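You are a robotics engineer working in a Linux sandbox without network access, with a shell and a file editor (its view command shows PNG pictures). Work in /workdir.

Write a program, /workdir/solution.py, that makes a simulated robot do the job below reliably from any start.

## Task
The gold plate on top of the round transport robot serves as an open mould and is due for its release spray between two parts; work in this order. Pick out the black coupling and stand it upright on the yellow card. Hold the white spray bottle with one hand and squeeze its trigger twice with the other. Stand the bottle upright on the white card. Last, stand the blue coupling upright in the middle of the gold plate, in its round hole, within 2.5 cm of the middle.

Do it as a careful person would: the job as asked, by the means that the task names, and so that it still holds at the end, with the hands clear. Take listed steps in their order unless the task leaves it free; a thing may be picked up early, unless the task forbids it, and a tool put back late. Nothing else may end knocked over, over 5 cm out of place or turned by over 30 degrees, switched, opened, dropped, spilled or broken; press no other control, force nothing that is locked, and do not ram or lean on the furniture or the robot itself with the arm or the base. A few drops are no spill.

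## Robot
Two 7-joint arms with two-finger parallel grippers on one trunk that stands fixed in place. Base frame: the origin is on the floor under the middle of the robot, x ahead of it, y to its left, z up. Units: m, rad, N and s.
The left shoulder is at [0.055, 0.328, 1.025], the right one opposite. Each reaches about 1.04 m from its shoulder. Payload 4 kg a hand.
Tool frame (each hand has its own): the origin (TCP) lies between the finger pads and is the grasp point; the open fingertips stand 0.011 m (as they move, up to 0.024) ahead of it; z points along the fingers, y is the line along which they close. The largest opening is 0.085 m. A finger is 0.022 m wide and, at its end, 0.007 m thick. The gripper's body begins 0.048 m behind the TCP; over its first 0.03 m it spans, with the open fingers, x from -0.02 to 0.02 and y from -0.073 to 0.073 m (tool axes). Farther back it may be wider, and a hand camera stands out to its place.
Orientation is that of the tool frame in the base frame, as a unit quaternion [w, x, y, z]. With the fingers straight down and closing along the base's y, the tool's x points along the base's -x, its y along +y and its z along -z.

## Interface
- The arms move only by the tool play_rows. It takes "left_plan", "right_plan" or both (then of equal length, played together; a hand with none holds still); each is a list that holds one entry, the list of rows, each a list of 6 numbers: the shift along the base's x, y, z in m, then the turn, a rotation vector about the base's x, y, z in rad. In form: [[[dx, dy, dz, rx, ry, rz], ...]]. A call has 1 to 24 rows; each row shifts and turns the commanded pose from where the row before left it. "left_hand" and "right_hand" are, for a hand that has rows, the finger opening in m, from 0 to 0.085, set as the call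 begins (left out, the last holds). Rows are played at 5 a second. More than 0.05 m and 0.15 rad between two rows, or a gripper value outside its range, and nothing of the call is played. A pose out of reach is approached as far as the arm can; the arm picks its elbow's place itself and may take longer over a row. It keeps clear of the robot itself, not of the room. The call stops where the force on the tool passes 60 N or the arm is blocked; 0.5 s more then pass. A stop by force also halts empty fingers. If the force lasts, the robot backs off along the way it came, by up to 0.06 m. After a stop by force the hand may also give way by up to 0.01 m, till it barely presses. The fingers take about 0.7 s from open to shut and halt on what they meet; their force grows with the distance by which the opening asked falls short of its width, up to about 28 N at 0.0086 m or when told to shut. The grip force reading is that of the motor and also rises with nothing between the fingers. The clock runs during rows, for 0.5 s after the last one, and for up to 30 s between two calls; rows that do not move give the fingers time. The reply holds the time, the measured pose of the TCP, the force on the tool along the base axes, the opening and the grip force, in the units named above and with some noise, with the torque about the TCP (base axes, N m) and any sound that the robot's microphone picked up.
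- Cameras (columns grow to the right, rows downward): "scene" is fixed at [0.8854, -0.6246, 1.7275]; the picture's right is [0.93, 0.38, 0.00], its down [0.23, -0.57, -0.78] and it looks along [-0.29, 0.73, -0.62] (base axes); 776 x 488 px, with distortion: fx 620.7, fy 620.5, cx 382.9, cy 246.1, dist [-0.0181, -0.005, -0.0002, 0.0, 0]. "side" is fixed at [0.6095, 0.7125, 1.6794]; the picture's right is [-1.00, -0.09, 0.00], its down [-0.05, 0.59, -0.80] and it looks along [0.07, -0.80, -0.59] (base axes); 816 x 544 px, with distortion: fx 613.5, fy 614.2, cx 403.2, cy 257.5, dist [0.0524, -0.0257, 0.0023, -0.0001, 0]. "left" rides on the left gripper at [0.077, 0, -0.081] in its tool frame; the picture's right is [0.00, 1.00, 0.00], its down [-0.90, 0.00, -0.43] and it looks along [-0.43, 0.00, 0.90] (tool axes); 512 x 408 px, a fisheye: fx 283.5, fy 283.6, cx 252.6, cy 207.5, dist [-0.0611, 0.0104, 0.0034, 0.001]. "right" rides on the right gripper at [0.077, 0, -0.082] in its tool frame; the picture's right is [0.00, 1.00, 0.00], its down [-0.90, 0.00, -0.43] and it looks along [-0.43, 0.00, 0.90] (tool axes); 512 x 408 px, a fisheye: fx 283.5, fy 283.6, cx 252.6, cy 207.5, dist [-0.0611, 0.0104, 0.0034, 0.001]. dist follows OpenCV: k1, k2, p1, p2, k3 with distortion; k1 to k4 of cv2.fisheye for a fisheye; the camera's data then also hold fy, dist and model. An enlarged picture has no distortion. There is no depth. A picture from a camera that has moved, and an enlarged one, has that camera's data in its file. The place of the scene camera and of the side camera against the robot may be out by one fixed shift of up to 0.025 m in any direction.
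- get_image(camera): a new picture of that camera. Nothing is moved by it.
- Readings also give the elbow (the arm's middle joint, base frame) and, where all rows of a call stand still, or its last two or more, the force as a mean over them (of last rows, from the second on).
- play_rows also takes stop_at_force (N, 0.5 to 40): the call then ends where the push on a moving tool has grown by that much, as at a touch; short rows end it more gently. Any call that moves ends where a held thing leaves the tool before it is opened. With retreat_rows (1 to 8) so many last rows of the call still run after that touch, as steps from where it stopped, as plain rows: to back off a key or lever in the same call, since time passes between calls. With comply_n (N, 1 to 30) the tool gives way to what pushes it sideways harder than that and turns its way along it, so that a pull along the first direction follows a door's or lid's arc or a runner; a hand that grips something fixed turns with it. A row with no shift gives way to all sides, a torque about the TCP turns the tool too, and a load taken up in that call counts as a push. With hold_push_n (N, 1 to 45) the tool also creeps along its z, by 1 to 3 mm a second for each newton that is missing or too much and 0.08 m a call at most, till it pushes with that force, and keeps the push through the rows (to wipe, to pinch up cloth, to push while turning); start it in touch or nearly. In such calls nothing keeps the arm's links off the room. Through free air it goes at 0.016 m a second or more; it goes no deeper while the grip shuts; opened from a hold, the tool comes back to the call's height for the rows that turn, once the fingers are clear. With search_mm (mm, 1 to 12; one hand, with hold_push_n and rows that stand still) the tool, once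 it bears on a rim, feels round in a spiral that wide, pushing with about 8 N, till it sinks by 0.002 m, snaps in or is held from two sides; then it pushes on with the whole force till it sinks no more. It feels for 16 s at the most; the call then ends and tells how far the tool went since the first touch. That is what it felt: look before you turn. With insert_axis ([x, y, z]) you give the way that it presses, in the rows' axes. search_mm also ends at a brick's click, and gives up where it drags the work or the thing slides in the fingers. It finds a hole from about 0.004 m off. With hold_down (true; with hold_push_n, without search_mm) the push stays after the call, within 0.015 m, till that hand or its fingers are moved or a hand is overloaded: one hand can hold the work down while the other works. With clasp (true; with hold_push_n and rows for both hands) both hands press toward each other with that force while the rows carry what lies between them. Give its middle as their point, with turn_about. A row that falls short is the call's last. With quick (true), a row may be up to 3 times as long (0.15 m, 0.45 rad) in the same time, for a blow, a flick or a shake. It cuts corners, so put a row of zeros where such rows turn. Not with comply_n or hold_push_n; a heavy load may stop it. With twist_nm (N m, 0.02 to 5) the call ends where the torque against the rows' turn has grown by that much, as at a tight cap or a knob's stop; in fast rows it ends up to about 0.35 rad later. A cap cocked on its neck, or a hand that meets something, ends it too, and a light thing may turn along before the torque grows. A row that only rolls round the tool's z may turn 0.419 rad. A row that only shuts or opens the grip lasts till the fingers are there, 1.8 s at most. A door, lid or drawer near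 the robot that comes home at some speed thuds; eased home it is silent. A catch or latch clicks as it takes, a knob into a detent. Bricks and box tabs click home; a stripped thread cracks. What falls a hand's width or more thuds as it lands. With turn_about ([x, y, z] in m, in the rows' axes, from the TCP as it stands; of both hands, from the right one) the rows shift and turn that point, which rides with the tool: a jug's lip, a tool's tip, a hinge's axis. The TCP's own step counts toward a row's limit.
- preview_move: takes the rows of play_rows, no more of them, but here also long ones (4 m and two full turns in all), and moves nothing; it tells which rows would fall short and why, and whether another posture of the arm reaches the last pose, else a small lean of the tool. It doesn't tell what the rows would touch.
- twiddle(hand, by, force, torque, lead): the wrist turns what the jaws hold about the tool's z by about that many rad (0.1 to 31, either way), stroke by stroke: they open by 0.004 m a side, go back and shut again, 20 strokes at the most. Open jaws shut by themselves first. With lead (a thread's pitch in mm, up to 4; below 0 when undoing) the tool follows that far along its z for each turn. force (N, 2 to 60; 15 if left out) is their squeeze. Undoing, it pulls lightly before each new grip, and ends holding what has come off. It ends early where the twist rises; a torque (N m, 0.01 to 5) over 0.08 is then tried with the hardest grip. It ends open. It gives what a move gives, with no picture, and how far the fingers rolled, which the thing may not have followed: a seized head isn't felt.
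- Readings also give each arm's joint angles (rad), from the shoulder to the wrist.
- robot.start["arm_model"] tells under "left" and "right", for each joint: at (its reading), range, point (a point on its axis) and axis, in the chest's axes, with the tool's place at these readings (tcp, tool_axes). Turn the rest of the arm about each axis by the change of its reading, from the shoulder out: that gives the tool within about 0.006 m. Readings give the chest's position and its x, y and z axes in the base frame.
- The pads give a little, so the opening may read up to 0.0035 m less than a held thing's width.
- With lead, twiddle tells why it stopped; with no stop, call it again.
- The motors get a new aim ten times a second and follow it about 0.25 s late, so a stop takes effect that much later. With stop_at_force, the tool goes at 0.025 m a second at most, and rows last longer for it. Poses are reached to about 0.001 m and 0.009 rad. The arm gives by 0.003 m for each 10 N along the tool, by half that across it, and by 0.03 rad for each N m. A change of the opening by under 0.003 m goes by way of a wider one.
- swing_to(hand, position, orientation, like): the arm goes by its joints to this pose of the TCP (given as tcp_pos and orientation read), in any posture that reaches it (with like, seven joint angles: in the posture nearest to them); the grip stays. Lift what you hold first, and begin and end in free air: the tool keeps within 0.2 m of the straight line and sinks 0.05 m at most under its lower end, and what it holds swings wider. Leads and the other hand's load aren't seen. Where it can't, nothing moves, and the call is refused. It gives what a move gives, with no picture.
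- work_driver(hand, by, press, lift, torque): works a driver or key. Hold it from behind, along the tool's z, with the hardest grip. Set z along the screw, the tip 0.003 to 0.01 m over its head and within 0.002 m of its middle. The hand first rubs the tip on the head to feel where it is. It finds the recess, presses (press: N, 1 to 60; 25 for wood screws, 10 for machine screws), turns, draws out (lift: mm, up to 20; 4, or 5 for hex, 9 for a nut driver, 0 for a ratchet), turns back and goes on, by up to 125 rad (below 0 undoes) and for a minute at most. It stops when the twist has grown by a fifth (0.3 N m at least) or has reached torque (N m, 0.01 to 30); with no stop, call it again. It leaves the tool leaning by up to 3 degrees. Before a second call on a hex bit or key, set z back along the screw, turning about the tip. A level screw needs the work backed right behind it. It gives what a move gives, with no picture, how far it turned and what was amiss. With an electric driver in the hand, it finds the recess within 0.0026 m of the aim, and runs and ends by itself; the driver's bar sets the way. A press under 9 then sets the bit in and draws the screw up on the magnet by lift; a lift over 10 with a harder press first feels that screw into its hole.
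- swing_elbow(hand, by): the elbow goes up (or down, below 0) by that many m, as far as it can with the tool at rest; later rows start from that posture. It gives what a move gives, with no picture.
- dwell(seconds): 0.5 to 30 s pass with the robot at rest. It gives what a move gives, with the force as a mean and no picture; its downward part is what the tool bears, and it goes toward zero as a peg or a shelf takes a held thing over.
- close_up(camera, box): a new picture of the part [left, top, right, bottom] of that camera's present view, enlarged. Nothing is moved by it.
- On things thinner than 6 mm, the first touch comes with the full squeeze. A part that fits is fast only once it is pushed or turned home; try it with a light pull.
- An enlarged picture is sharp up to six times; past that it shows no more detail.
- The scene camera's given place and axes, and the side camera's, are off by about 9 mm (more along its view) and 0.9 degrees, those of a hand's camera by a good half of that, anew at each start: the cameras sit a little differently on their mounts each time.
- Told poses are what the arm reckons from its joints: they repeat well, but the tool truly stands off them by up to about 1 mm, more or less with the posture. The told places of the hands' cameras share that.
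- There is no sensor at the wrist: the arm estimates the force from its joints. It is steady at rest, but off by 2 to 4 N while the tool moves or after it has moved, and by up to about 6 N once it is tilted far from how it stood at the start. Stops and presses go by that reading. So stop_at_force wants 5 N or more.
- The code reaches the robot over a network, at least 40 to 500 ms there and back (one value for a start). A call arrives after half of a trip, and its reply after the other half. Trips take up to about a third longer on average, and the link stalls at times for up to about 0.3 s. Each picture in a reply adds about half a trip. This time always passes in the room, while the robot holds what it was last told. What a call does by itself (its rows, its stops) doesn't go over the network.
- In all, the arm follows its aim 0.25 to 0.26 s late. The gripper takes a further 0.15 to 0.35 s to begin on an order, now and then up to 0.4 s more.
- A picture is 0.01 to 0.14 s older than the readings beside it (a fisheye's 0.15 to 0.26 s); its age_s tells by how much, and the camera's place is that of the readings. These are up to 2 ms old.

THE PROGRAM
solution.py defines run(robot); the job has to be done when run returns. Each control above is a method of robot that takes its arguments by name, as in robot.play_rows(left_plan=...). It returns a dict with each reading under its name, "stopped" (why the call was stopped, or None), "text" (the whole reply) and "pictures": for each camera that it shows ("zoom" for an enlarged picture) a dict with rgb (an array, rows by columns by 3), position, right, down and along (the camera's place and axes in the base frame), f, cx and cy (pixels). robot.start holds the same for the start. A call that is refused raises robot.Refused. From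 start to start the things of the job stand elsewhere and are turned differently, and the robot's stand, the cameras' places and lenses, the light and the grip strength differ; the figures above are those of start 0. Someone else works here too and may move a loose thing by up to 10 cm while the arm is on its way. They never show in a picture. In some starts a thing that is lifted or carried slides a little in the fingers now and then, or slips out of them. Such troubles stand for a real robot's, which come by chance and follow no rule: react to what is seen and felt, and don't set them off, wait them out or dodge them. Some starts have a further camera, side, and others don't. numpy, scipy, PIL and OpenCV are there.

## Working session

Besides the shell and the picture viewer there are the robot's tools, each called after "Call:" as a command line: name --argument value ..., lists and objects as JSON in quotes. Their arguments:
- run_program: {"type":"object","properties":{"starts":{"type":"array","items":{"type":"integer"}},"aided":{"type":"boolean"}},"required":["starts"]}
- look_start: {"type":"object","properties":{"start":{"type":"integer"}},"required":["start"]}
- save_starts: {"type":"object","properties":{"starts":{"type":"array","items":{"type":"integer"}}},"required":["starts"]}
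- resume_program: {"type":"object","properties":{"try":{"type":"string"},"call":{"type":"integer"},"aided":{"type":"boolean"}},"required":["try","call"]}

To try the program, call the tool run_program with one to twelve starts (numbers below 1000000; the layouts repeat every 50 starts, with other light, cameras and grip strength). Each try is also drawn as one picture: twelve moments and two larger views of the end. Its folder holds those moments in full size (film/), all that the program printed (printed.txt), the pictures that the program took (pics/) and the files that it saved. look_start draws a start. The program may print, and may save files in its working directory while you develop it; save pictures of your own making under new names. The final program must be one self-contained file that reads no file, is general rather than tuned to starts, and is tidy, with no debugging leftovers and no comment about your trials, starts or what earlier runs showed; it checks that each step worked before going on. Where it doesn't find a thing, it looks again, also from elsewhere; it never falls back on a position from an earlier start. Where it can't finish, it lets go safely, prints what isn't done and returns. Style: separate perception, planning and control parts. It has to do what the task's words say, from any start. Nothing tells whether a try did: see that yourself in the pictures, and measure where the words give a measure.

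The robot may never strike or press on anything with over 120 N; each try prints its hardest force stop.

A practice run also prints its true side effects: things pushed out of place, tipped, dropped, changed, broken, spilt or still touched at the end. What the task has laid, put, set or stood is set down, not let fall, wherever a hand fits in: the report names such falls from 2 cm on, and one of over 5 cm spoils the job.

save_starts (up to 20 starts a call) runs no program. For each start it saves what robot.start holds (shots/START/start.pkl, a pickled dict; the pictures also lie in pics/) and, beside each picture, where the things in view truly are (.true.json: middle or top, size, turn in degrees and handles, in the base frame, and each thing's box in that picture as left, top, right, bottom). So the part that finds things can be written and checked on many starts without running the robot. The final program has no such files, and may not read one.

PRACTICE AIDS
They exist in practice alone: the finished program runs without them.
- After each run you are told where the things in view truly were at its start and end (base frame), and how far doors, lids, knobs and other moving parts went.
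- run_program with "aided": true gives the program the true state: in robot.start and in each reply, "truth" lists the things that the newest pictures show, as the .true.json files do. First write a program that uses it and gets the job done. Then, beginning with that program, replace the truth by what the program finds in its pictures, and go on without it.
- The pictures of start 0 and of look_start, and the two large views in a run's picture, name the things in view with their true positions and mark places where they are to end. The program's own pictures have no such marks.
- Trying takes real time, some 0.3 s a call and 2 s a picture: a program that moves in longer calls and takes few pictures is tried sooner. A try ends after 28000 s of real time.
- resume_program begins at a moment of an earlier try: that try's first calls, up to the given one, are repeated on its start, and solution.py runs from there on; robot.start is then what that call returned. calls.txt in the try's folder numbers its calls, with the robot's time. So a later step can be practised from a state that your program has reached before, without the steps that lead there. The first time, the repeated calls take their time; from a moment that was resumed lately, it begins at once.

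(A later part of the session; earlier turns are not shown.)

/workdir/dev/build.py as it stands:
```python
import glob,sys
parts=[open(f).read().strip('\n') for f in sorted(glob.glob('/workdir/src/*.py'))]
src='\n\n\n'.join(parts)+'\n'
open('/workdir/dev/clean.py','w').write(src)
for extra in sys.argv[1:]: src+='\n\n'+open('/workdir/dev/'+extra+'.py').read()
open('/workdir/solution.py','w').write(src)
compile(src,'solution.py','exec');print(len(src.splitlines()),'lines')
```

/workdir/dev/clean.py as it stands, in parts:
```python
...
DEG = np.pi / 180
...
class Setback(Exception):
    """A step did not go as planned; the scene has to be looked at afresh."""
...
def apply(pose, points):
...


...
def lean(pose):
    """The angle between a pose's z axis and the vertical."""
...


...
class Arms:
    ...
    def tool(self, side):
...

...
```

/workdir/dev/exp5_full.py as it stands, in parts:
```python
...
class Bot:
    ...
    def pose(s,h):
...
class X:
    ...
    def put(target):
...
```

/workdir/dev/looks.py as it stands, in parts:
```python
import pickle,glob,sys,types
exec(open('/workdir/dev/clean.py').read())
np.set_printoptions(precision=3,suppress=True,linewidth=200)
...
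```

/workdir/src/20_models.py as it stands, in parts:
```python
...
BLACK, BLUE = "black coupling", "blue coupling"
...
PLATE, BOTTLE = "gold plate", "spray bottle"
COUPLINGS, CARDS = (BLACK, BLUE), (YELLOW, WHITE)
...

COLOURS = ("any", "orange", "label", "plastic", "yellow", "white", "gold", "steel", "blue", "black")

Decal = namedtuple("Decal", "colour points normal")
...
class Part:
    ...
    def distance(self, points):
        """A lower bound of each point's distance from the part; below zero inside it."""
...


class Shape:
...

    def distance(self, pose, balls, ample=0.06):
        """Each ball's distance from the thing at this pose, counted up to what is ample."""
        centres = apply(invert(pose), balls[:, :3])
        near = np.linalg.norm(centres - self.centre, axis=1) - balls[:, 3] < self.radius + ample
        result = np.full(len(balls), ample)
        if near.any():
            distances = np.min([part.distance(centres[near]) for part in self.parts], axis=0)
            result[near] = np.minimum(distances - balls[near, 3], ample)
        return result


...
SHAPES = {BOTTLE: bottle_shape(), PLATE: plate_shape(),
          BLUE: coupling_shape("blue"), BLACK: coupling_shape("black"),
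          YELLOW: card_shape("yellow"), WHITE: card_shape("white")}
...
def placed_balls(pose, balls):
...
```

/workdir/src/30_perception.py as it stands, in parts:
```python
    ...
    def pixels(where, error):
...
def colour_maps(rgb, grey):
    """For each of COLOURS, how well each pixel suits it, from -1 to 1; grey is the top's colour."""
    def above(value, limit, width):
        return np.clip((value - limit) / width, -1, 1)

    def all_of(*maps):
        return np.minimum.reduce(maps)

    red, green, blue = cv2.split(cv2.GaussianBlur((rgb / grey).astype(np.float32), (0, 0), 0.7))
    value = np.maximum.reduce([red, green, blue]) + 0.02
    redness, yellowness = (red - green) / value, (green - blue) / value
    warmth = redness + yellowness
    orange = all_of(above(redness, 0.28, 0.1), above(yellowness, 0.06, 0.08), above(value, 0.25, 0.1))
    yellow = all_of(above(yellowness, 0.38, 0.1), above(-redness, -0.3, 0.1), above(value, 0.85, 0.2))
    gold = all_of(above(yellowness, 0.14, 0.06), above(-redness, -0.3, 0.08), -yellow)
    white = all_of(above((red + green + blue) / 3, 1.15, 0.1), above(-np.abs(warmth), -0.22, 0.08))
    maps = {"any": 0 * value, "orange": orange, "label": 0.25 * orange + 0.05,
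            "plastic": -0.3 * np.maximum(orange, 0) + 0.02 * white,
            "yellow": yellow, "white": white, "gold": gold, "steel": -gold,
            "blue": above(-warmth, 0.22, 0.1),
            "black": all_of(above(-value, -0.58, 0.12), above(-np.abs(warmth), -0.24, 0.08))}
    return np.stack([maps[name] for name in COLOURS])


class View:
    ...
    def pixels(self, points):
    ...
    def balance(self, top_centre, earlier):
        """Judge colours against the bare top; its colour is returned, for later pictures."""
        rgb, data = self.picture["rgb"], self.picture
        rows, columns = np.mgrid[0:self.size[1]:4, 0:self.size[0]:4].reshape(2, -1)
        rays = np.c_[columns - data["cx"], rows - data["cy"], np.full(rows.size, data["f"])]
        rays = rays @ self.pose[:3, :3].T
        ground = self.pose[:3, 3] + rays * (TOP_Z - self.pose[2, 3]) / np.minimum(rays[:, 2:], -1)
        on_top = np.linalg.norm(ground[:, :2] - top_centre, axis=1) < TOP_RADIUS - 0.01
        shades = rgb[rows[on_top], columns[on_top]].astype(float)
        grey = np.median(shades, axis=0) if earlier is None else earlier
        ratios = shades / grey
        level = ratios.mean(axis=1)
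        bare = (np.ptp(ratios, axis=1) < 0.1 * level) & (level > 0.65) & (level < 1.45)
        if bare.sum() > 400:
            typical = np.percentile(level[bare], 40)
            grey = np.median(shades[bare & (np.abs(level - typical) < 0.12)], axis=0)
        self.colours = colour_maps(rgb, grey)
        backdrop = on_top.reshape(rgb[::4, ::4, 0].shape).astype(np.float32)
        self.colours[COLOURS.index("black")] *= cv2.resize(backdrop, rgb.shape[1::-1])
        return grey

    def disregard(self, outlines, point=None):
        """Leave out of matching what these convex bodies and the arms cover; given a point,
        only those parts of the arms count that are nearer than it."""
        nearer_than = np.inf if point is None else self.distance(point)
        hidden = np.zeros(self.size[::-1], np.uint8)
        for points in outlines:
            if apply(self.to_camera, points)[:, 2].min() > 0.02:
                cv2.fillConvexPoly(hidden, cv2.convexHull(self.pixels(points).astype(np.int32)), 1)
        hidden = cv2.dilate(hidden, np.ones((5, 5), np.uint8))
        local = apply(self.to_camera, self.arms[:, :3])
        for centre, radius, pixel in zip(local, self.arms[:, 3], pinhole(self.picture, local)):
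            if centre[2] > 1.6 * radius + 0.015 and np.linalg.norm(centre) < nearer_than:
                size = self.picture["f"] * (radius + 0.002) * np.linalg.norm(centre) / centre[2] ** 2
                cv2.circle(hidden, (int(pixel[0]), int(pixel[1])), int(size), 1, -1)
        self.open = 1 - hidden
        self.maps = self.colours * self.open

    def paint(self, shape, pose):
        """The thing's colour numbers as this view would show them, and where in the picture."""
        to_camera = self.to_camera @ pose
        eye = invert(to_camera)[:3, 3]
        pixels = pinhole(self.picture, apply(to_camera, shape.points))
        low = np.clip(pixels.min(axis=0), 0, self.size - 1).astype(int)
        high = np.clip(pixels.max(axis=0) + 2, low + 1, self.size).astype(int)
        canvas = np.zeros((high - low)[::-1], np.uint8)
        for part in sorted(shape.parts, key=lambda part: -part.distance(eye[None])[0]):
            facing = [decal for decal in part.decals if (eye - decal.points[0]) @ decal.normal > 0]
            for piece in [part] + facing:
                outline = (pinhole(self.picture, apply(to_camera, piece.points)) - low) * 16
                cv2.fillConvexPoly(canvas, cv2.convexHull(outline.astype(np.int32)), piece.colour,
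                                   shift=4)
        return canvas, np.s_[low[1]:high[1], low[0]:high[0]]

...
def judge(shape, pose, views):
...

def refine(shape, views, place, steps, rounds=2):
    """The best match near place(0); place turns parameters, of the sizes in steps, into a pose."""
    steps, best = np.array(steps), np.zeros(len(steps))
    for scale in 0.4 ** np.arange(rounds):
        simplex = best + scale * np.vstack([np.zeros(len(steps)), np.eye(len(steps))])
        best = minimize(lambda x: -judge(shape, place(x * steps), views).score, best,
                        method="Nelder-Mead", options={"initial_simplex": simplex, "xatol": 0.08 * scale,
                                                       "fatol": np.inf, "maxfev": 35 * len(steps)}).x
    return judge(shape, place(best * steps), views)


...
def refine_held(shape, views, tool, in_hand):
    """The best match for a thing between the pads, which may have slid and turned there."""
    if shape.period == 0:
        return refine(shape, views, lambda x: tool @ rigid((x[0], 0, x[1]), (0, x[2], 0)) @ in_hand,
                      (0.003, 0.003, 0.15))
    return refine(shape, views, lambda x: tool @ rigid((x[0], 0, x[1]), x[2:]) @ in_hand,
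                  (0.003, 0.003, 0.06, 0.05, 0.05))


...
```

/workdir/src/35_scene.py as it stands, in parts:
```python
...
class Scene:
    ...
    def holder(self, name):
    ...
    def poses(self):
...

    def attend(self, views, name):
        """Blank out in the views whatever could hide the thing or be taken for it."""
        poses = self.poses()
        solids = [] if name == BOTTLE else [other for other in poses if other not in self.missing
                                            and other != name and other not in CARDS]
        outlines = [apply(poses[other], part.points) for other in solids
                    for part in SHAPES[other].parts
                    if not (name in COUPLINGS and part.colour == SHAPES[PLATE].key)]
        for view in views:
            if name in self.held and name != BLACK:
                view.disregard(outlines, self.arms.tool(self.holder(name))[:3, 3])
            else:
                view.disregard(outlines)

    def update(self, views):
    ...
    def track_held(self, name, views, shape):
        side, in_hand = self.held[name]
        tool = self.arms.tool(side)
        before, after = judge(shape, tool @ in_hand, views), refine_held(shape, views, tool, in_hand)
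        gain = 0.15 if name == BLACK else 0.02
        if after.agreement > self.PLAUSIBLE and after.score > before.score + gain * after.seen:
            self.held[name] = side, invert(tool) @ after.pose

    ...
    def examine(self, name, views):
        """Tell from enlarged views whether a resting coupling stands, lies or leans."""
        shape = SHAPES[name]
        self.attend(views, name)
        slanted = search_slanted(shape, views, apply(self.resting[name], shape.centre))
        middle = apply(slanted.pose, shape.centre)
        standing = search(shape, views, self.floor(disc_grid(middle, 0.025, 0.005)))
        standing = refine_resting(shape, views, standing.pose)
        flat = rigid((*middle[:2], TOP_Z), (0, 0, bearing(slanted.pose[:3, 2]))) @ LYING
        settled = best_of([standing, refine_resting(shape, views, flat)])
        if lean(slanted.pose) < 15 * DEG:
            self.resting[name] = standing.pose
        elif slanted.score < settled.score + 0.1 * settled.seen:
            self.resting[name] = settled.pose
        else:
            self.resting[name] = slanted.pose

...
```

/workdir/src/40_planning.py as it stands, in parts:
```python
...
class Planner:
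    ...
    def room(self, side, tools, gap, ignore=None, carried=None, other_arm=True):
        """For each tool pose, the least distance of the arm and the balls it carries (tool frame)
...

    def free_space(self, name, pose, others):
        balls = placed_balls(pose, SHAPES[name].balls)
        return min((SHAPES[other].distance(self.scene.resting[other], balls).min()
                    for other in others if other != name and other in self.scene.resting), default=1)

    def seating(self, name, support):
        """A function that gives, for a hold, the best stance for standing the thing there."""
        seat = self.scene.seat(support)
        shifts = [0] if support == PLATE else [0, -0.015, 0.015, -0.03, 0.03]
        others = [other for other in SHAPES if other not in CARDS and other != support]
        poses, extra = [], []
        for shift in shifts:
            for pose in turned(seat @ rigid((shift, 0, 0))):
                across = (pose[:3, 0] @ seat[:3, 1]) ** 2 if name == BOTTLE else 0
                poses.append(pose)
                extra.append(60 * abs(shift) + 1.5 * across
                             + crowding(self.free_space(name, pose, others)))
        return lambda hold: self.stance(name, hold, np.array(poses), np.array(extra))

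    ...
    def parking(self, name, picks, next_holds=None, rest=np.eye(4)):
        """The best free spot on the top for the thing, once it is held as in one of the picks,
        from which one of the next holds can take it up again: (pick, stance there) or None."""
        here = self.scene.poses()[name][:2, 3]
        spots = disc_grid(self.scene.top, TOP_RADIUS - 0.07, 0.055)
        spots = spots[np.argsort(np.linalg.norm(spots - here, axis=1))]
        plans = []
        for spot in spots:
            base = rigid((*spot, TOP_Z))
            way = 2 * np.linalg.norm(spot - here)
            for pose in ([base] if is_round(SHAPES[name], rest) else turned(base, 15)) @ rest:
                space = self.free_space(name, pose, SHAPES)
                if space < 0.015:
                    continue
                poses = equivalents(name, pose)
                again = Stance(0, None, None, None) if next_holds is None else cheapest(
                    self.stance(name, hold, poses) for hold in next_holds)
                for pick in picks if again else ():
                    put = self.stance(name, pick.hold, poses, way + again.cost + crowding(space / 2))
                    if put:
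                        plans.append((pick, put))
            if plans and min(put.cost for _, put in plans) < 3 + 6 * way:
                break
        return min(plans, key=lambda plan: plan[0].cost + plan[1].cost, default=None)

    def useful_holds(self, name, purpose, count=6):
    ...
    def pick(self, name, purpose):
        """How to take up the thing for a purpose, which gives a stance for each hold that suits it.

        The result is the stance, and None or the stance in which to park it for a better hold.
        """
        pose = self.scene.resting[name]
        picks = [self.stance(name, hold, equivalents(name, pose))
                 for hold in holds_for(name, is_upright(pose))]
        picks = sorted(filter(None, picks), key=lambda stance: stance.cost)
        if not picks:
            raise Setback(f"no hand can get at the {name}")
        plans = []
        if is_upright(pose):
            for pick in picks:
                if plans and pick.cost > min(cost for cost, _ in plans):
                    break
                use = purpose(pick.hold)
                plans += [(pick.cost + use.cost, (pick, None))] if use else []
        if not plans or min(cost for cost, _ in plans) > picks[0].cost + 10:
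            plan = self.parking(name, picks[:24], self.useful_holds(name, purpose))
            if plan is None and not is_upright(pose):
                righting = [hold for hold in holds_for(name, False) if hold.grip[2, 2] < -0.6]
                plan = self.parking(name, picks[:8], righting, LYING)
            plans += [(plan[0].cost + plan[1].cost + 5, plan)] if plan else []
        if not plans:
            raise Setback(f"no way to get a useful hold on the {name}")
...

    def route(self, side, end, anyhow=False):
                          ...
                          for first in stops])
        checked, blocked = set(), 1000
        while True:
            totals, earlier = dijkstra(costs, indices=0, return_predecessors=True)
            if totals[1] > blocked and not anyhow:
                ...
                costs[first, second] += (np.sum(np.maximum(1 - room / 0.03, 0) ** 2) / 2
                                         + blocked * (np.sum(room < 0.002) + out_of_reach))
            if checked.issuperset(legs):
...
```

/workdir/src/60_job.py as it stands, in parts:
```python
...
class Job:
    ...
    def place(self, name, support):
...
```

```bash
cd /workdir && python3 - <<'EOF'
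def sub(p,*pairs):
    p='/workdir/src/'+p;s=open(p).read()
    for a,b in pairs:
        assert a in s,a
        s=s.replace(a,b)
    open(p,'w').write(s)
open('/workdir/dev/ed.py','w').write('''def sub(p,*pairs):
    p='/workdir/src/'+p;s=open(p).read()
    for a,b in pairs:
        assert s.count(a)==1,(s.count(a),a)
        s=s.replace(a,b)
    open(p,'w').write(s)
def between(p,a,b,new):
    p='/workdir/src/'+p;s=open(p).read();i=s.index(a);j=s.index(b,i) if b else len(s)
    open(p,'w').write(s[:i]+new+s[j:])
''')
sub('20_models.py',('''COLOURS = ("any", "orange", "label", "plastic", "yellow", "white", "gold", "steel", "blue", "black")''',
'''COLOURS = ("any", "orange", "label", "plastic", "yellow", "white", "gold", "steel", "blue",
           "black", "dark")'''))
sub('30_perception.py',
('''    maps = {"any"''','''    dark = above(-value, -0.64, 0.12)
    bluish = above(-warmth, 0.22, 0.1)
    maps = {"any"'''),
('''            "blue": above(-warmth, 0.22, 0.1),
            "black": all_of(above(-value, -0.58, 0.12), above(-np.abs(warmth), -0.24, 0.08))}''',
'''            "blue": np.maximum(bluish, np.minimum(dark, 0) - 0.1), "dark": all_of(dark, -bluish),
            "black": all_of(dark, above(-np.abs(warmth) * value, -0.085, 0.04))}'''),
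('''        self.colours[COLOURS.index("black")] *= cv2.resize(backdrop, rgb.shape[1::-1])
''','''        self.colours[[COLOURS.index("black"), COLOURS.index("dark")]] *= cv2.resize(backdrop, self.size)
'''),
('''    def disregard(self, outlines, point=None):
        """Leave out of matching what these convex bodies and the arms cover; given a point,
        only those parts of the arms count that are nearer than it."""
        nearer_than = np.inf if point is None else self.distance(point)
        hidden = np.zeros(self.size[::-1], np.uint8)
        for points in outlines:
            if apply(self.to_camera, points)[:, 2].min() > 0.02:
                cv2.fillConvexPoly(hidden, cv2.convexHull(self.pixels(points).astype(np.int32)), 1)
        hidden = cv2.dilate(hidden, np.ones((5, 5), np.uint8))
''','''    def cover(self, bodies):
        """A mask of the pixels that these convex bodies cover."""
        mask = np.zeros(self.size[::-1], np.uint8)
        for points in bodies:
            if apply(self.to_camera, points)[:, 2].min() > 0.02:
                cv2.fillConvexPoly(mask, cv2.convexHull(self.pixels(points).astype(np.int32)), 1)
        return cv2.dilate(mask, np.ones((5, 5), np.uint8))

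    def prepare(self, bodies, gold, point=None):
        """Leave out of matching what these bodies cover, and the arms (nearer than the point).

        Black takes on the tint of what is round it, so any dark shade passes for it, except
        in front of the gold bodies, whose shadows are just as dark.
        """
        hidden = self.cover(bodies)
        nearer_than = np.inf if point is None else self.distance(point)
'''),
('''        self.maps = self.colours * self.open
''','''        self.maps = self.colours * self.open
        np.copyto(self.maps[COLOURS.index("black")], self.maps[COLOURS.index("dark")],
                  where=self.cover(gold) == 0)
'''),
('''def refine(shape, views, place, steps, rounds=2):
    """The best match near place(0); place turns parameters, of the sizes in steps, into a pose."""
    steps, best''','''def refine(shape, views, place, steps, rounds=2, stiffness=0):
    """The best match near place(0); place turns parameters, of the sizes in steps, into a pose.

    The stiffness is the share of the support that a step away from place(0) has to gain.
    """
    def cost(x):
        match = judge(shape, place(x * steps), views)
        return stiffness * match.seen * (x @ x) - match.score

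    steps, best'''),
('''        best = minimize(lambda x: -judge(shape, place(x * steps), views).score, best,
                        method="Nelder-Mead", options={"initial_simplex": simplex, "xatol": 0.08 * scale,
                                                       "fatol": np.inf, "maxfev": 35 * len(steps)}).x
''','''        best = minimize(cost, best, method="Nelder-Mead",
                        options={"initial_simplex": simplex, "xatol": 0.08 * scale,
                                 "fatol": np.inf, "maxfev": 35 * len(steps)}).x
'''),
("(0.003, 0.003, 0.15))","(0.002, 0.002, 0.2), stiffness=0.015)"),
("(0.003, 0.003, 0.06, 0.05, 0.05))","(0.003, 0.003, 0.06, 0.05, 0.05), stiffness=0.003)"))
sub('35_scene.py',('''        outlines = [apply(poses[other], part.points) for other in solids
                    for part in SHAPES[other].parts
                    if not (name in COUPLINGS and part.colour == SHAPES[PLATE].key)]
        for view in views:
            if name in self.held and name != BLACK:
                view.disregard(outlines, self.arms.tool(self.holder(name))[:3, 3])
            else:
                view.disregard(outlines)
''','''        bodies, gold = [], []
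        for other in solids:
            for part in SHAPES[other].parts:
                is_backdrop = name in COUPLINGS and part.colour == SHAPES[PLATE].key
                (gold if is_backdrop else bodies).append(apply(poses[other], part.points))
        between_pads = name in self.held and name != BLACK
        for view in views:
            view.prepare(bodies, gold, self.arms.tool(self.holder(name))[:3, 3] if between_pads else None)
'''),
('''        if lean(slanted.pose) < 15 * DEG:
            self.resting[name] = standing.pose
        elif slanted.score < settled.score + 0.1 * settled.seen:
''','''        propped = self.free_space(name, slanted.pose, (PLATE, BOTTLE)) < 0.006
        if lean(slanted.pose) < 15 * DEG:
            self.resting[name] = standing.pose
        elif not propped or slanted.score < settled.score + 0.1 * settled.seen:
'''),
('''    def attend(self''','''    def free_space(self, name, pose, others):
        """The distance of the thing, at this pose, from the nearest of the others."""
        balls = placed_balls(pose, SHAPES[name].balls)
        return min((SHAPES[other].distance(self.resting[other], balls).min()
                    for other in others if other != name and other in self.resting), default=1)

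    def attend(self'''),
("        gain = 0.15 if name == BLACK else 0.02\n        if after.agreement > self.PLAUSIBLE and after.score > before.score + gain * after.seen:",
 "        gain = 0.1 if name == BLACK else 0.02\n        if after.agreement > self.PLAUSIBLE and after.score > before.score + gain * after.seen:"))
import sys;sys.path.insert(0,'/workdir/dev');from ed import between
between('40_planning.py','    def free_space','    def seating','')
sub('40_planning.py',("self.free_space(name, pose, others)","self.scene.free_space(name, pose, others)"),("self.free_space(name, pose, SHAPES)","self.scene.free_space(name, pose, SHAPES)"),
('''            if plans and min(put.cost for _, put in plans) < 3 + 6 * way:
''','''            if plans and min(put.cost for _, put in plans) < floor + 3 + 8 * way:
'''),
('''        plans = []
        for spot in spots:''','''        floor = min((hold.cost for hold in next_holds or ()), default=0)
        plans = []
        for spot in spots:'''),
('''        if not plans or min(cost for cost, _ in plans) > picks[0].cost + 10:
            plan = self.parking(name, picks[:24], self.useful_holds(name, purpose))
''','''        useful = self.useful_holds(name, purpose)
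        if not useful:
            raise Setback(f"no hand can bring the {name} to where it is needed")
        if all(cost > picks[0].cost + useful[0].cost + 6 for cost, _ in plans):
            plan = self.parking(name, picks[:24], useful)
'''),
('''        checked, blocked = set(), 1000
''','''        checked, blocked = set(), 1000
        least = min(0.002, self.room(side, [start], gap, load, carried)[0] - 0.001)
'''),
("np.sum(room < 0.002) + out_of_reach","np.sum(room < least) + out_of_reach"))
EOF
python3 dev/build.py spy && export OMP_NUM_THREADS=1 && python3 dev/mock.py 0 9 && python3 dev/looks.py 014_start0 black 1 4
```

```text
1708 lines
0 5s rows421 bla:r50/35(4.3) >r52/35(0.1) spr:l-37/-0(1.9) >l-15/0(1.2) spr:r-0/-0(0.1) aimr100/0(1.7) d0.39 miss0 >r74/0(0.7) blu:l-28/50(1.2) >l-0/50(8.1) 
9 6s rows344 bla:r50/50(3.6) >r50/50(0.2) spr:r52/-0(1.0) aimr90/-0(2.6) d0.31 miss10 >r70/-0(0.9) blu:l-26/50(1.2) >l-70/50(2.5) 
1 [0.764 0.096 1.048] (np.float64(0.002321220568517708), np.float64(0.7524351392677909), np.float64(0.003084944442286737)) {'left': array([169., 165., 172.]), 'right': array([183., 181., 190.])}
4 [0.482 0.149 1.042] (np.float64(0.0024598295411315785), np.float64(0.7432375005354137), np.float64(0.003309614499968269)) {'left': array([164., 160., 167.]), 'right': array([201., 199., 207.])}
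```

View /workdir/dev/a.png

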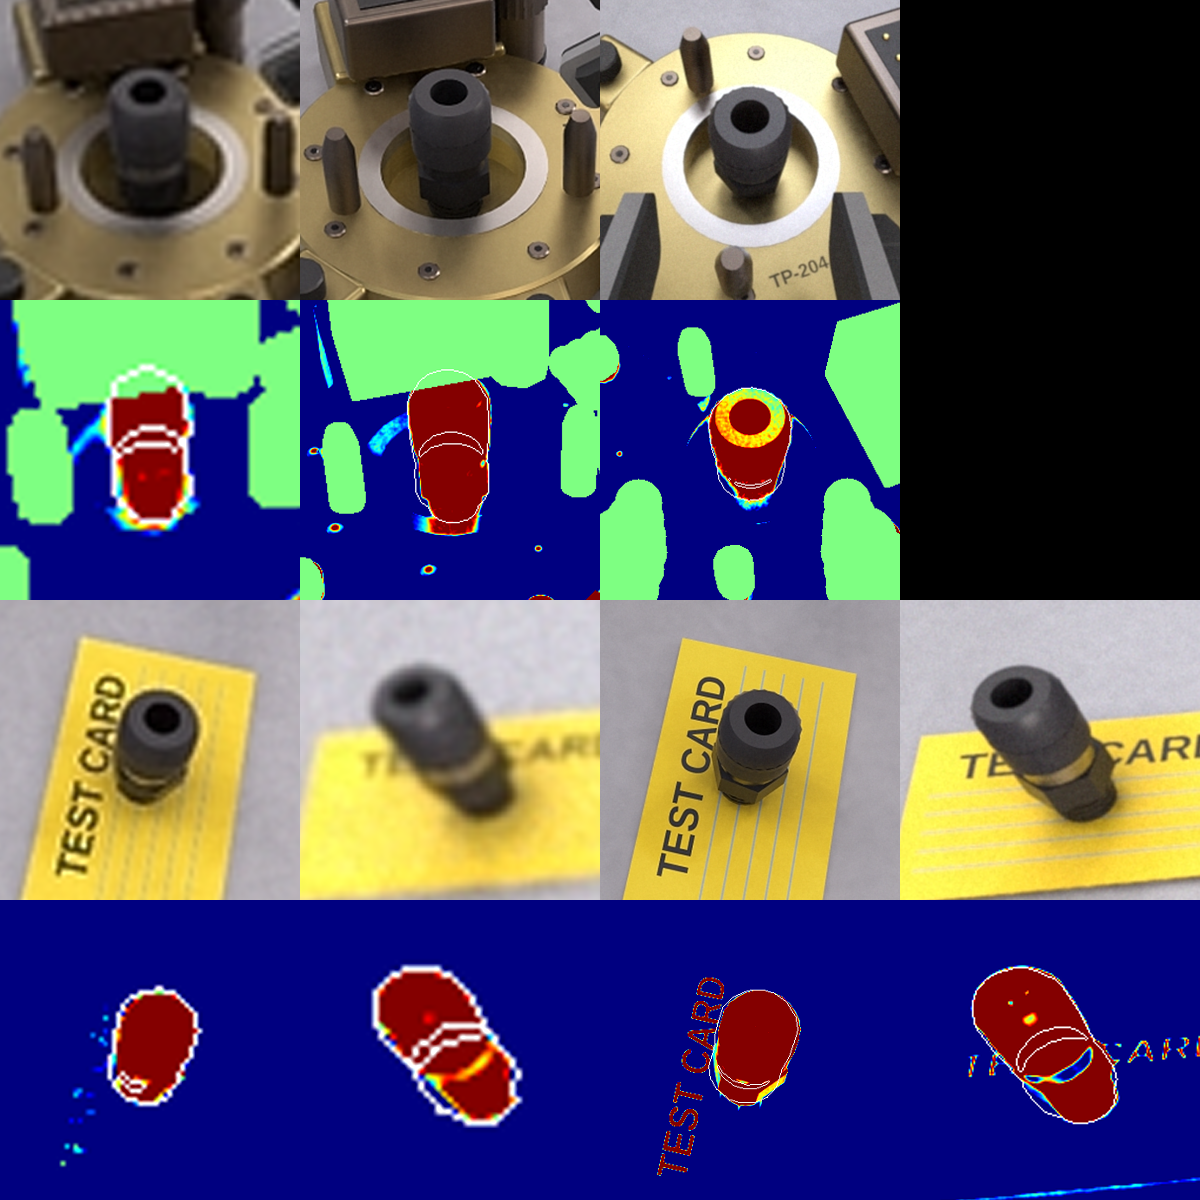

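```bash
cd /workdir && python3 - <<'EOF'
import sys;sys.path.insert(0,'/workdir/dev');from ed import *
sub('30_perception.py',("        for part in sorted(shape.parts, key=lambda part: -part.distance(eye[None])[0]):\n",
"        for part in shape.far_to_near(eye):\n"))
sub('20_models.py',('''    def distance(self, pose, balls, ample''','''    def far_to_near(self, eye):
        if self.period == 0:
            return sorted(self.parts, key=lambda part: -abs(part.centre[2] - eye[2]))
        return sorted(self.parts, key=lambda part: -part.distance(eye[None])[0])

    def distance(self, pose, balls, ample'''))
EOF
echo "Job.ATTEMPTS=3" > dev/few.py; python3 dev/build.py spy few
```

```text
1716 lines
```

Call:
run_program --starts '[0,1,2,5]' --aided true

```text
start 0: the program ran to its end; ended at 183 s after 109 calls; force stops 0; side effects: coupling tipped; spray tipped; spray on the floor; spray was dropped, not set down; picture: runs/015_start0/film.png
truly, at the start (base frame, m): black coupling middle [0.764, 0.097, 1.075], turned 0.0 degrees; index card middle [0.48, 0.15, 1.041], turned -48.0 degrees; spray bottle middle [0.955, -0.002, 1.175], turned 68.0 degrees; spray bottle trigger middle [0.941, -0.036, 1.265], turned to -0.0 degrees (shut 0.0, open 20.0); index card middle [0.57, -0.173, 1.041], turned 174.0 degrees; blue coupling middle [0.567, 0.028, 1.067], turned -88.0 degrees; large tool plate middle [0.755, 0.1, 1.07], turned -20.0 degrees; load booking button middle [0.437, 0.326, 0.835], slid to -0.0 (shut 0.0, open 0.004); transport robot power switch middle [0.488, 0.377, 0.835], turned to 90.0 degrees (shut 0.0, open 90.0)
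truly, at the end (base frame, m): black coupling middle [0.481, 0.151, 1.07], turned 2.0 degrees; index card middle [0.48, 0.15, 1.041], turned -49.0 degrees; spray bottle middle [0.309, 0.537, 0.027], turned -135.0 degrees; spray bottle trigger middle [0.272, 0.627, 0.025], turned to -0.0 degrees (shut 0.0, open 20.0); index card middle [0.57, -0.173, 1.041], turned 174.0 degrees; blue coupling middle [0.529, 0.045, 1.055], turned -108.0 degrees; large tool plate middle [0.755, 0.1, 1.07], turned -20.0 degrees
truly, parts that move: spray bottle trigger turns from 0 (shut) to 20 (open) degrees: -0 at the start, -0 to -0 on the way, -0 at the end; load booking button slides from 0 (shut) to 4 (open) mm: -0 at the start, -0 to -0 on the way, -0 at the end; transport robot power switch turns from 0 (shut) to 90 (open) degrees: 90 at the start, 90 to 90 on the way, 90 at the end; transport robot stop button slides from 0 (shut) to 8 (open) mm: 0 at the start, 0 to 0 on the way, 0 at the end
Setback: the left arm was stopped: stopped in row 3 (left hand): the arm was blocked; the commanded pose is now the measured one.
Setback: the left arm fell short.
Setback: the spray bottle can't be found.
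undone ['squeeze the trigger twice', 'stand the spray bottle on the white card', 'stand the blue coupling on the gold plate'] regrasps 0 clicks 0 pics 34 cpu24

start 1: the program ran to its end; ended at 296 s after 201 calls; force stops 0; side effects: spray tipped; spray on the floor; card was pushed out of place; spray was dropped, not set down; picture: runs/015_start1/film.png
truly, at the start (base frame, m): black coupling middle [0.754, 0.02, 1.075], turned -45.0 degrees; index card middle [0.535, 0.187, 1.041], turned 146.0 degrees; spray bottle middle [0.655, -0.139, 1.175], turned 123.0 degrees; spray bottle trigger middle [0.676, -0.169, 1.265], turned to -0.0 degrees (shut 0.0, open 20.0); index card middle [0.523, -0.078, 1.041], turned -96.0 degrees; blue coupling middle [0.659, 0.334, 1.067], turned -171.0 degrees; large tool plate middle [0.75, 0.028, 1.07], turned -65.0 degrees
truly, at the end (base frame, m): black coupling middle [0.534, 0.188, 1.07], turned -49.0 degrees; index card middle [0.535, 0.187, 1.041], turned 146.0 degrees; spray bottle middle [0.103, -0.421, 0.027], turned -177.0 degrees; spray bottle trigger middle [0.136, -0.329, 0.025], turned to -0.0 degrees (shut 0.0, open 20.0); index card middle [0.515, -0.135, 1.041], turned -95.0 degrees; blue coupling middle [0.659, 0.334, 1.067], turned -171.0 degrees; large tool plate middle [0.75, 0.028, 1.07], turned -65.0 degrees
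truly, parts that move: spray bottle trigger turns from 0 (shut) to 20 (open) degrees: -0 at the start, -0 to 19.7 on the way, -0 at the end; transport robot stop button slides from 0 (shut) to 8 (open) mm: 0 at the start, 0 to 0 on the way, 0 at the end
Setback: the spray bottle came to bear too high.
Setback: the white card can't be found.
Setback: the white card can't be found.
Setback: the spray bottle can't be found.
undone ['stand the spray bottle on the white card', 'stand the blue coupling on the gold plate'] regrasps 0 clicks 2 pics 67 cpu38

start 2: the program ran to its end; ended at 321 s after 204 calls; force stops 0; side effects: spray tipped; card tipped; spray on the floor; card on the floor; card was pushed out of place; spray was dropped, not set down; picture: runs/015_start2/film.png
truly, at the start (base frame, m): black coupling middle [0.774, 0.071, 1.075], turned -45.0 degrees; index card middle [0.573, 0.148, 1.041], turned 45.0 degrees; spray bottle middle [0.717, -0.163, 1.175], turned -90.0 degrees; spray bottle trigger middle [0.717, -0.126, 1.265], turned to -0.0 degrees (shut 0.0, open 20.0); index card middle [0.569, -0.108, 1.041], turned 39.0 degrees; blue coupling middle [0.701, 0.247, 1.067], turned -45.0 degrees; large tool plate middle [0.77, 0.079, 1.07], turned -65.0 degrees
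truly, at the end (base frame, m): black coupling middle [0.573, 0.147, 1.07], turned -50.0 degrees; index card middle [0.573, 0.148, 1.041], turned 45.0 degrees; spray bottle middle [0.452, 0.288, 0.027], turned 134.0 degrees; spray bottle trigger middle [0.412, 0.199, 0.025], turned to -0.0 degrees (shut 0.0, open 20.0); index card middle [0.276, 0.173, 0.001], turned 92.0 degrees; blue coupling middle [0.701, 0.247, 1.067], turned -45.0 degrees; large tool plate middle [0.77, 0.079, 1.07], turned -65.0 degrees
truly, parts that move: spray bottle trigger turns from 0 (shut) to 20 (open) degrees: -0 at the start, -0 to 20 on the way, -0 at the end; transport robot power switch turns from 0 (shut) to 90 (open) degrees: 90 at the start, 90 to 90 on the way, 90 at the end
Setback: the white card is no longer where it was.
Setback: the white card can't be found.
Setback: the white card can't be found.
Setback: the spray bottle can't be found.
undone ['stand the spray bottle on the white card', 'stand the blue coupling on the gold plate'] regrasps 0 clicks 2 pics 69 cpu37

start 5: the program ran to its end; ended at 202 s after 164 calls; force stops 0; side effects: spray tipped; spray on the floor; spray was dropped, not set down; picture: runs/015_start5/film.png
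truly, at the start (base frame, m): black coupling middle [0.724, 0.065, 1.075], turned -45.0 degrees; index card middle [0.477, 0.007, 1.041], turned 46.0 degrees; spray bottle middle [0.822, -0.195, 1.175], turned -52.0 degrees; spray bottle trigger middle [0.799, -0.166, 1.265], turned to -0.0 degrees (shut 0.0, open 20.0); index card middle [0.61, -0.081, 1.041], turned -43.0 degrees; blue coupling middle [0.742, 0.291, 1.067], turned -29.0 degrees; large tool plate middle [0.72, 0.074, 1.07], turned -65.0 degrees
truly, at the end (base frame, m): black coupling middle [0.478, 0.008, 1.07], turned -50.0 degrees; index card middle [0.477, 0.007, 1.041], turned 46.0 degrees; spray bottle middle [0.469, -0.412, 0.027], turned 94.0 degrees; spray bottle trigger middle [0.561, -0.442, 0.025], turned to -0.0 degrees (shut 0.0, open 20.0); index card middle [0.61, -0.081, 1.041], turned -43.0 degrees; blue coupling middle [0.742, 0.291, 1.067], turned -29.0 degrees; large tool plate middle [0.72, 0.074, 1.07], turned -65.0 degrees
truly, parts that move: spray bottle trigger turns from 0 (shut) to 20 (open) degrees: -0 at the start, -0 to -0 on the way, -0 at the end; transport robot stop button slides from 0 (shut) to 8 (open) mm: 0 at the start, 0 to 0 on the way, 0 at the end
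Setback: the spray bottle can't be found.
Setback: the spray bottle can't be found.
Setback: the spray bottle can't be found.
undone ['squeeze the trigger twice', 'stand the spray bottle on the white card', 'stand the blue coupling on the gold plate'] regrasps 0 clicks 0 pics 52 cpu31
```

```bash
cd /workdir && for k in 5 0; do echo == $k; awk '/pick spray/{f=1} f' runs/015_start$k/log.txt | grep -v -E "^      (gold|blue|black|yellow|white)" | head -36 | cut -c1-200; done
```

```text
== 5
[  60.2] pick spray bottle right [ 0.823 -0.199  1.229] h39 dip-0 x1.0 grip[ -0.   4. 189.] c0.5 | park right [ 0.817 -0.183  1.229] h-30 dip-0 x1.0 grip[ -0.   4. 189.] c3.4 0.1s
[  64.1] grip right 0.043 [ 0.35 -0.34  1.43] gap0.0431 f0.1 F[1.3, -0.1, -0.4] q[-0.1 -0.3  0.5  1.2 -0.8  1.7  0.9] stop:None
[  64.1] route right [[0.76, -0.25, 1.23]] 0.0s
[  67.1]   at right [ 0.76 -0.25  1.23] gap0.0431 f0.1 F[1.3, -1.1, -1.5] q[-0.   0.5  0.4  1.6 -2.   1.2  2.2] stop:None
[  68.2] look#6 pics[15, 16, 17] 0.9s missing[]
      spray bottle     [ 0.825 -0.195  1.04 ] a0.67 seen69 e+0,+2,+0 ax2 lean0/0 trig-0.0
[  68.2] pick spray bottle right [ 0.823 -0.198  1.229] h55 dip-0 x1.0 grip[ -1.   4. 189.] c0.5 | park right [ 0.817 -0.183  1.229] h-30 dip-0 x1.0 grip[ -1.   4. 189.] c4.2 0.2s
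[  68.2] route right [[0.78, -0.26, 1.23]] 0.1s
[  70.9]   at right [ 0.777 -0.264  1.23 ] gap0.0431 f0.0 F[0.4, -1.3, -1.3] q[-0.2  0.7  0.3  1.2 -1.8  1.5  1.9] stop:None
[  74.8]   at right [ 0.824 -0.198  1.228] gap0.0431 f0.1 F[0.0, -2.3, -0.4] q[-0.1  0.8  0.3  1.1 -1.9  1.3  1.9] stop:None
[  76.6] grip right 0.0 [ 0.824 -0.198  1.229] gap0.0308 f20.7 F[0.6, -0.7, -0.5] q[-0.1  0.8  0.3  1.1 -1.9  1.3  1.9] stop:None
[  78.5]   at right [ 0.824 -0.198  1.253] gap0.0308 f21.1 F[1.0, -1.7, -9.4] q[-0.1  0.8  0.3  1.  -1.8  1.3  1.8] stop:None
[  78.5] route right [[0.82, -0.18, 1.25]] 0.1s
[  83.0]   at right [ 0.816 -0.183  1.256] gap0.0323 f21.2 F[-0.6, -4.2, -2.9] q[ 1.1  1.1  1.5  1.2 -2.8 -0.5  1.8] stop:None
[  84.1] look#7 pics[18, 19, 20] 0.9s missing[]
      spray bottle   H [ 0.839 -0.174  1.041] a0.46 seen79 e-9,+1,+3 ax12 lean7/2 trig-0.0
[  84.1] route right [[0.82, -0.18, 1.28]] 0.0s
[  87.5]   at right [ 0.82  -0.183  1.28 ] gap0.0319 f21.0 F[1.1, -1.3, -9.6] q[ 0.9  1.1  1.2  0.6 -2.8 -1.1  2. ] stop:None
[  90.2] lower 2.1 [ 0.82  -0.183  1.259] gap0.0319 f21.2 F[0.5, -1.3, -5.1] q[ 0.9  1.   1.1  0.7 -2.6 -1.1  1.9] stop:stopped in row 11 (right hand): the force on the tool changed by as much as was 
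[  92.1] grip right 0.043 [ 0.821 -0.184  1.259] gap0.0425 f0.0 F[-1.2, -1.4, -3.1] q[ 0.9  1.   1.1  0.7 -2.6 -1.1  1.9] stop:None
[  94.8]   at right [ 0.764 -0.128  1.263] gap0.0416 f0.0 F[1.0, -0.6, -11.1] q[ 1.   1.   1.1  0.8 -2.6 -1.2  1.8] stop:None
[  94.8] route right [[0.35, -0.34, 1.43]] 0.0s
[  99.2]   at right [ 0.351 -0.341  1.429] gap0.0416 f0.0 F[2.8, 0.8, -9.6] q[ 1.8 -0.8  0.1  1.2 -2.2 -1.9  2.8] stop:None
[ 111.8] hub right [ 0.35 -0.34  1.43] gap0.0429 f0.0 F[1.2, 0.1, -0.3] q[-0.1 -0.3  0.5  1.2 -0.8  1.7  1. ] stop:None
[ 112.9] look#8 pics[21, 22, 23, 24] 2.3s missing['spray bottle']
      spray bottle     [ 0.82  -0.185  1.04 ] a-1.00 seen52 e+261,+275,+1262 ax90 lean0/91 trig-0.0
[ 112.9] route left [[0.45, 0.08, 1.38]] 0.0s
[ 118.2]   at left [0.45 0.08 1.38] gap0.0431 f0.1 F[-2.1, 0.7, -3.6] q[-0.9 -0.3 -1.1  1.2 -0.1  1.2 -0.2] stop:None
[ 119.2] look#9 pics[25, 26] 1.0s missing['spray bottle']
      spray bottle     [ 0.82  -0.185  1.04 ] a-1.00 seen34 e+261,+276,+1263 ax88 lean0/91 trig-0.0
[ 119.2] route left [[0.35, 0.34, 1.43]] 0.0s
[ 122.8]   at left [0.35  0.34  1.431] gap0.0431 f0.1 F[1.2, -1.8, -2.5] q[-0.1 -0.3  0.5  1.2 -0.8  1.7  0.9] stop:None
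[ 122.8] hub left [0.35  0.34  1.431] gap0.0431 f0.1 F[1.2, -1.8, -2.5] q[-0.1 -0.3  0.5  1.2 -0.8  1.7  0.9] stop:None
[ 122.8] route right [[0.45, -0.08, 1.38]] 0.0s
[ 125.3]   at right [ 0.45  -0.079  1.38 ] gap0.0429 f0.0 F[1.5, -1.6, -0.1] q[-0.9 -0.3 -1.1  1.2 -0.1  1.2 -0.2] stop:None
[ 126.3] look#10 pics[27, 28] 0.9s missing['spray bottle']
== 0
[  81.3] pick spray bottle left [9.560e-01 1.000e-03 1.229e+00] h-39 dip-0 x1.0 grip[ -1.  -4. 189.] c2.5 | park left [ 0.931 -0.046  1.229] h-15 dip-0 x1.0 grip[ -1.  -4. 189.] c4.8 0.2s
[  86.6] grip left 0.043 [0.35 0.34 1.43] gap0.0429 f0.0 F[1.7, 2.2, 1.8] q[-0.1 -0.3  0.5  1.2 -0.8  1.7  0.9] stop:None
[  86.6] route left [[0.89, 0.05, 1.23]] 0.1s
[  91.9]   at left [0.894 0.051 1.228] gap0.0429 f0.1 F[2.0, 1.0, 1.4] q[ 0.2  0.8  0.   1.1 -2.1  0.6  2.1] stop:None
[  93.1] look#6 pics[15, 16, 17] 0.7s missing[]
      spray bottle     [ 0.958 -0.002  1.04 ] a0.71 seen85 e+1,-3,+0 ax0 lean0/0 trig-0.0
[  93.1] pick spray bottle left [9.550e-01 1.000e-03 1.229e+00] h-37 dip-0 x1.0 grip[ -1.  -4. 189.] c1.9 | park left [ 0.876 -0.046  1.229] h-15 dip-0 x1.0 grip[ -1.  -4. 189.] c5.1 0.4s
[  93.1] route left [[0.89, 0.05, 1.23]] 0.0s
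[  96.5]   at left [0.89  0.049 1.229] gap0.0429 f0.1 F[2.3, 1.3, 1.9] q[ 0.2  0.8  0.   1.1 -2.1  0.6  2.2] stop:None
[ 100.4]   at left [0.955 0.    1.229] gap0.0429 f0.0 F[1.1, 1.4, 2.5] q[ 0.2  1.   0.1  0.7 -1.8  0.5  1.8] stop:None
[ 103.0] grip left 0.0 [9.550e-01 1.000e-03 1.229e+00] gap0.0308 f27.8 F[3.0, 2.8, 3.0] q[ 0.2  1.   0.1  0.7 -1.8  0.5  1.8] stop:None
[ 106.0] !! SETBACK in go the left arm was stopped: stopped in row 3 (left hand): the arm was blocked; the commanded pose is now the measured one
[ 106.0] hub right [ 0.35 -0.34  1.43] gap0.0431 f0.0 F[1.5, -1.7, -0.4] q[-0.1 -0.3  0.5  1.2 -0.8  1.7  0.9] stop:stopped in row 3 (left hand): the arm was blocked; the commanded pose is now the mea
[ 107.2] look#7 pics[18] 0.2s missing[]
      spray bottle   H [0.964 0.003 1.041] a0.73 seen20 e-1,-3,+0 ax1 lean2/1 trig-0.0
[ 107.2] route left [[0.88, -0.1, 1.25]] 0.0s
[ 111.4] !! SETBACK in go the left arm fell short
[ 111.4] hub right [ 0.35 -0.34  1.43] gap0.0431 f0.1 F[1.6, -1.8, -0.3] q[-0.1 -0.3  0.5  1.2 -0.8  1.7  0.9] stop:None
[ 112.6] look#8 pics[19] 0.2s missing[]
      spray bottle   H [ 0.892 -0.105  1.048] a0.73 seen18 e-4,-2,+3 ax5 lean3/3 trig-0.0
[ 112.6] route left [[0.77, -0.16, 1.26]] 0.0s
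[ 117.7]   at left [ 0.768 -0.157  1.258] gap0.0297 f28.1 F[2.8, 1.3, -5.6] q[ 1.2  0.8  1.   1.1 -2.6 -0.1  1.9] stop:None
[ 118.9] look#9 pics[20, 21, 22] 0.8s missing[]
      spray bottle   H [ 0.769 -0.17   1.06 ] a0.72 seen112 e+1,-1,-0 ax5 lean3/6 trig-0.0
[ 118.9] route left [[0.77, -0.16, 1.26]] 0.0s
[ 122.7]   at left [ 0.766 -0.154  1.264] gap0.0297 f27.8 F[2.2, 0.2, -5.7] q[ 1.2  0.8  1.   1.1 -2.6 -0.   2. ] stop:None
[ 125.7] lower 0.0 [ 0.765 -0.156  1.239] gap0.0297 f27.8 F[3.2, 2.0, -3.1] q[ 1.2  0.8  1.1  1.2 -2.6  0.   1.9] stop:stopped in row 11 (left hand): the force on the tool changed by as much as was as
[ 127.0] grip left 0.043 [ 0.765 -0.155  1.239] gap0.0429 f0.0 F[1.1, 0.8, 0.7] q[ 1.2  0.8  1.1  1.2 -2.6  0.   1.9] stop:None
[ 129.8]   at left [ 0.69  -0.131  1.245] gap0.0429 f0.3 F[0.4, 1.3, 4.2] q[ 1.5  0.8  1.3  1.5 -2.6  0.2  1.9] stop:None
[ 129.8] route left [[0.35, 0.34, 1.43]] 0.1s
[ 135.7]   at left [0.35  0.34  1.428] gap0.0429 f0.1 F[2.4, 0.7, 0.9] q[ 1.7 -0.8  0.2  1.2 -2.3 -1.8  2.8] stop:None
[ 146.7] hub left [0.35 0.34 1.43] gap0.0429 f0.1 F[3.9, 0.9, 1.5] q[-0.1 -0.3  0.5  1.2 -0.8  1.7  0.9] stop:None
[ 147.9] look#10 pics[23, 24, 25, 26] 2.1s missing['spray bottle']
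      spray bottle     [ 0.77  -0.157  1.04 ] a-0.99 seen66 e+517,-833,+1263 ax91 lean0/91 trig-0.0
[ 147.9] route left [[0.45, 0.08, 1.38]] 0.0s
[ 154.1]   at left [0.45 0.08 1.38] gap0.0429 f0.1 F[2.0, 0.7, 2.7] q[-0.9 -0.3 -1.1  1.2 -0.1  1.2 -0.2] stop:None
```

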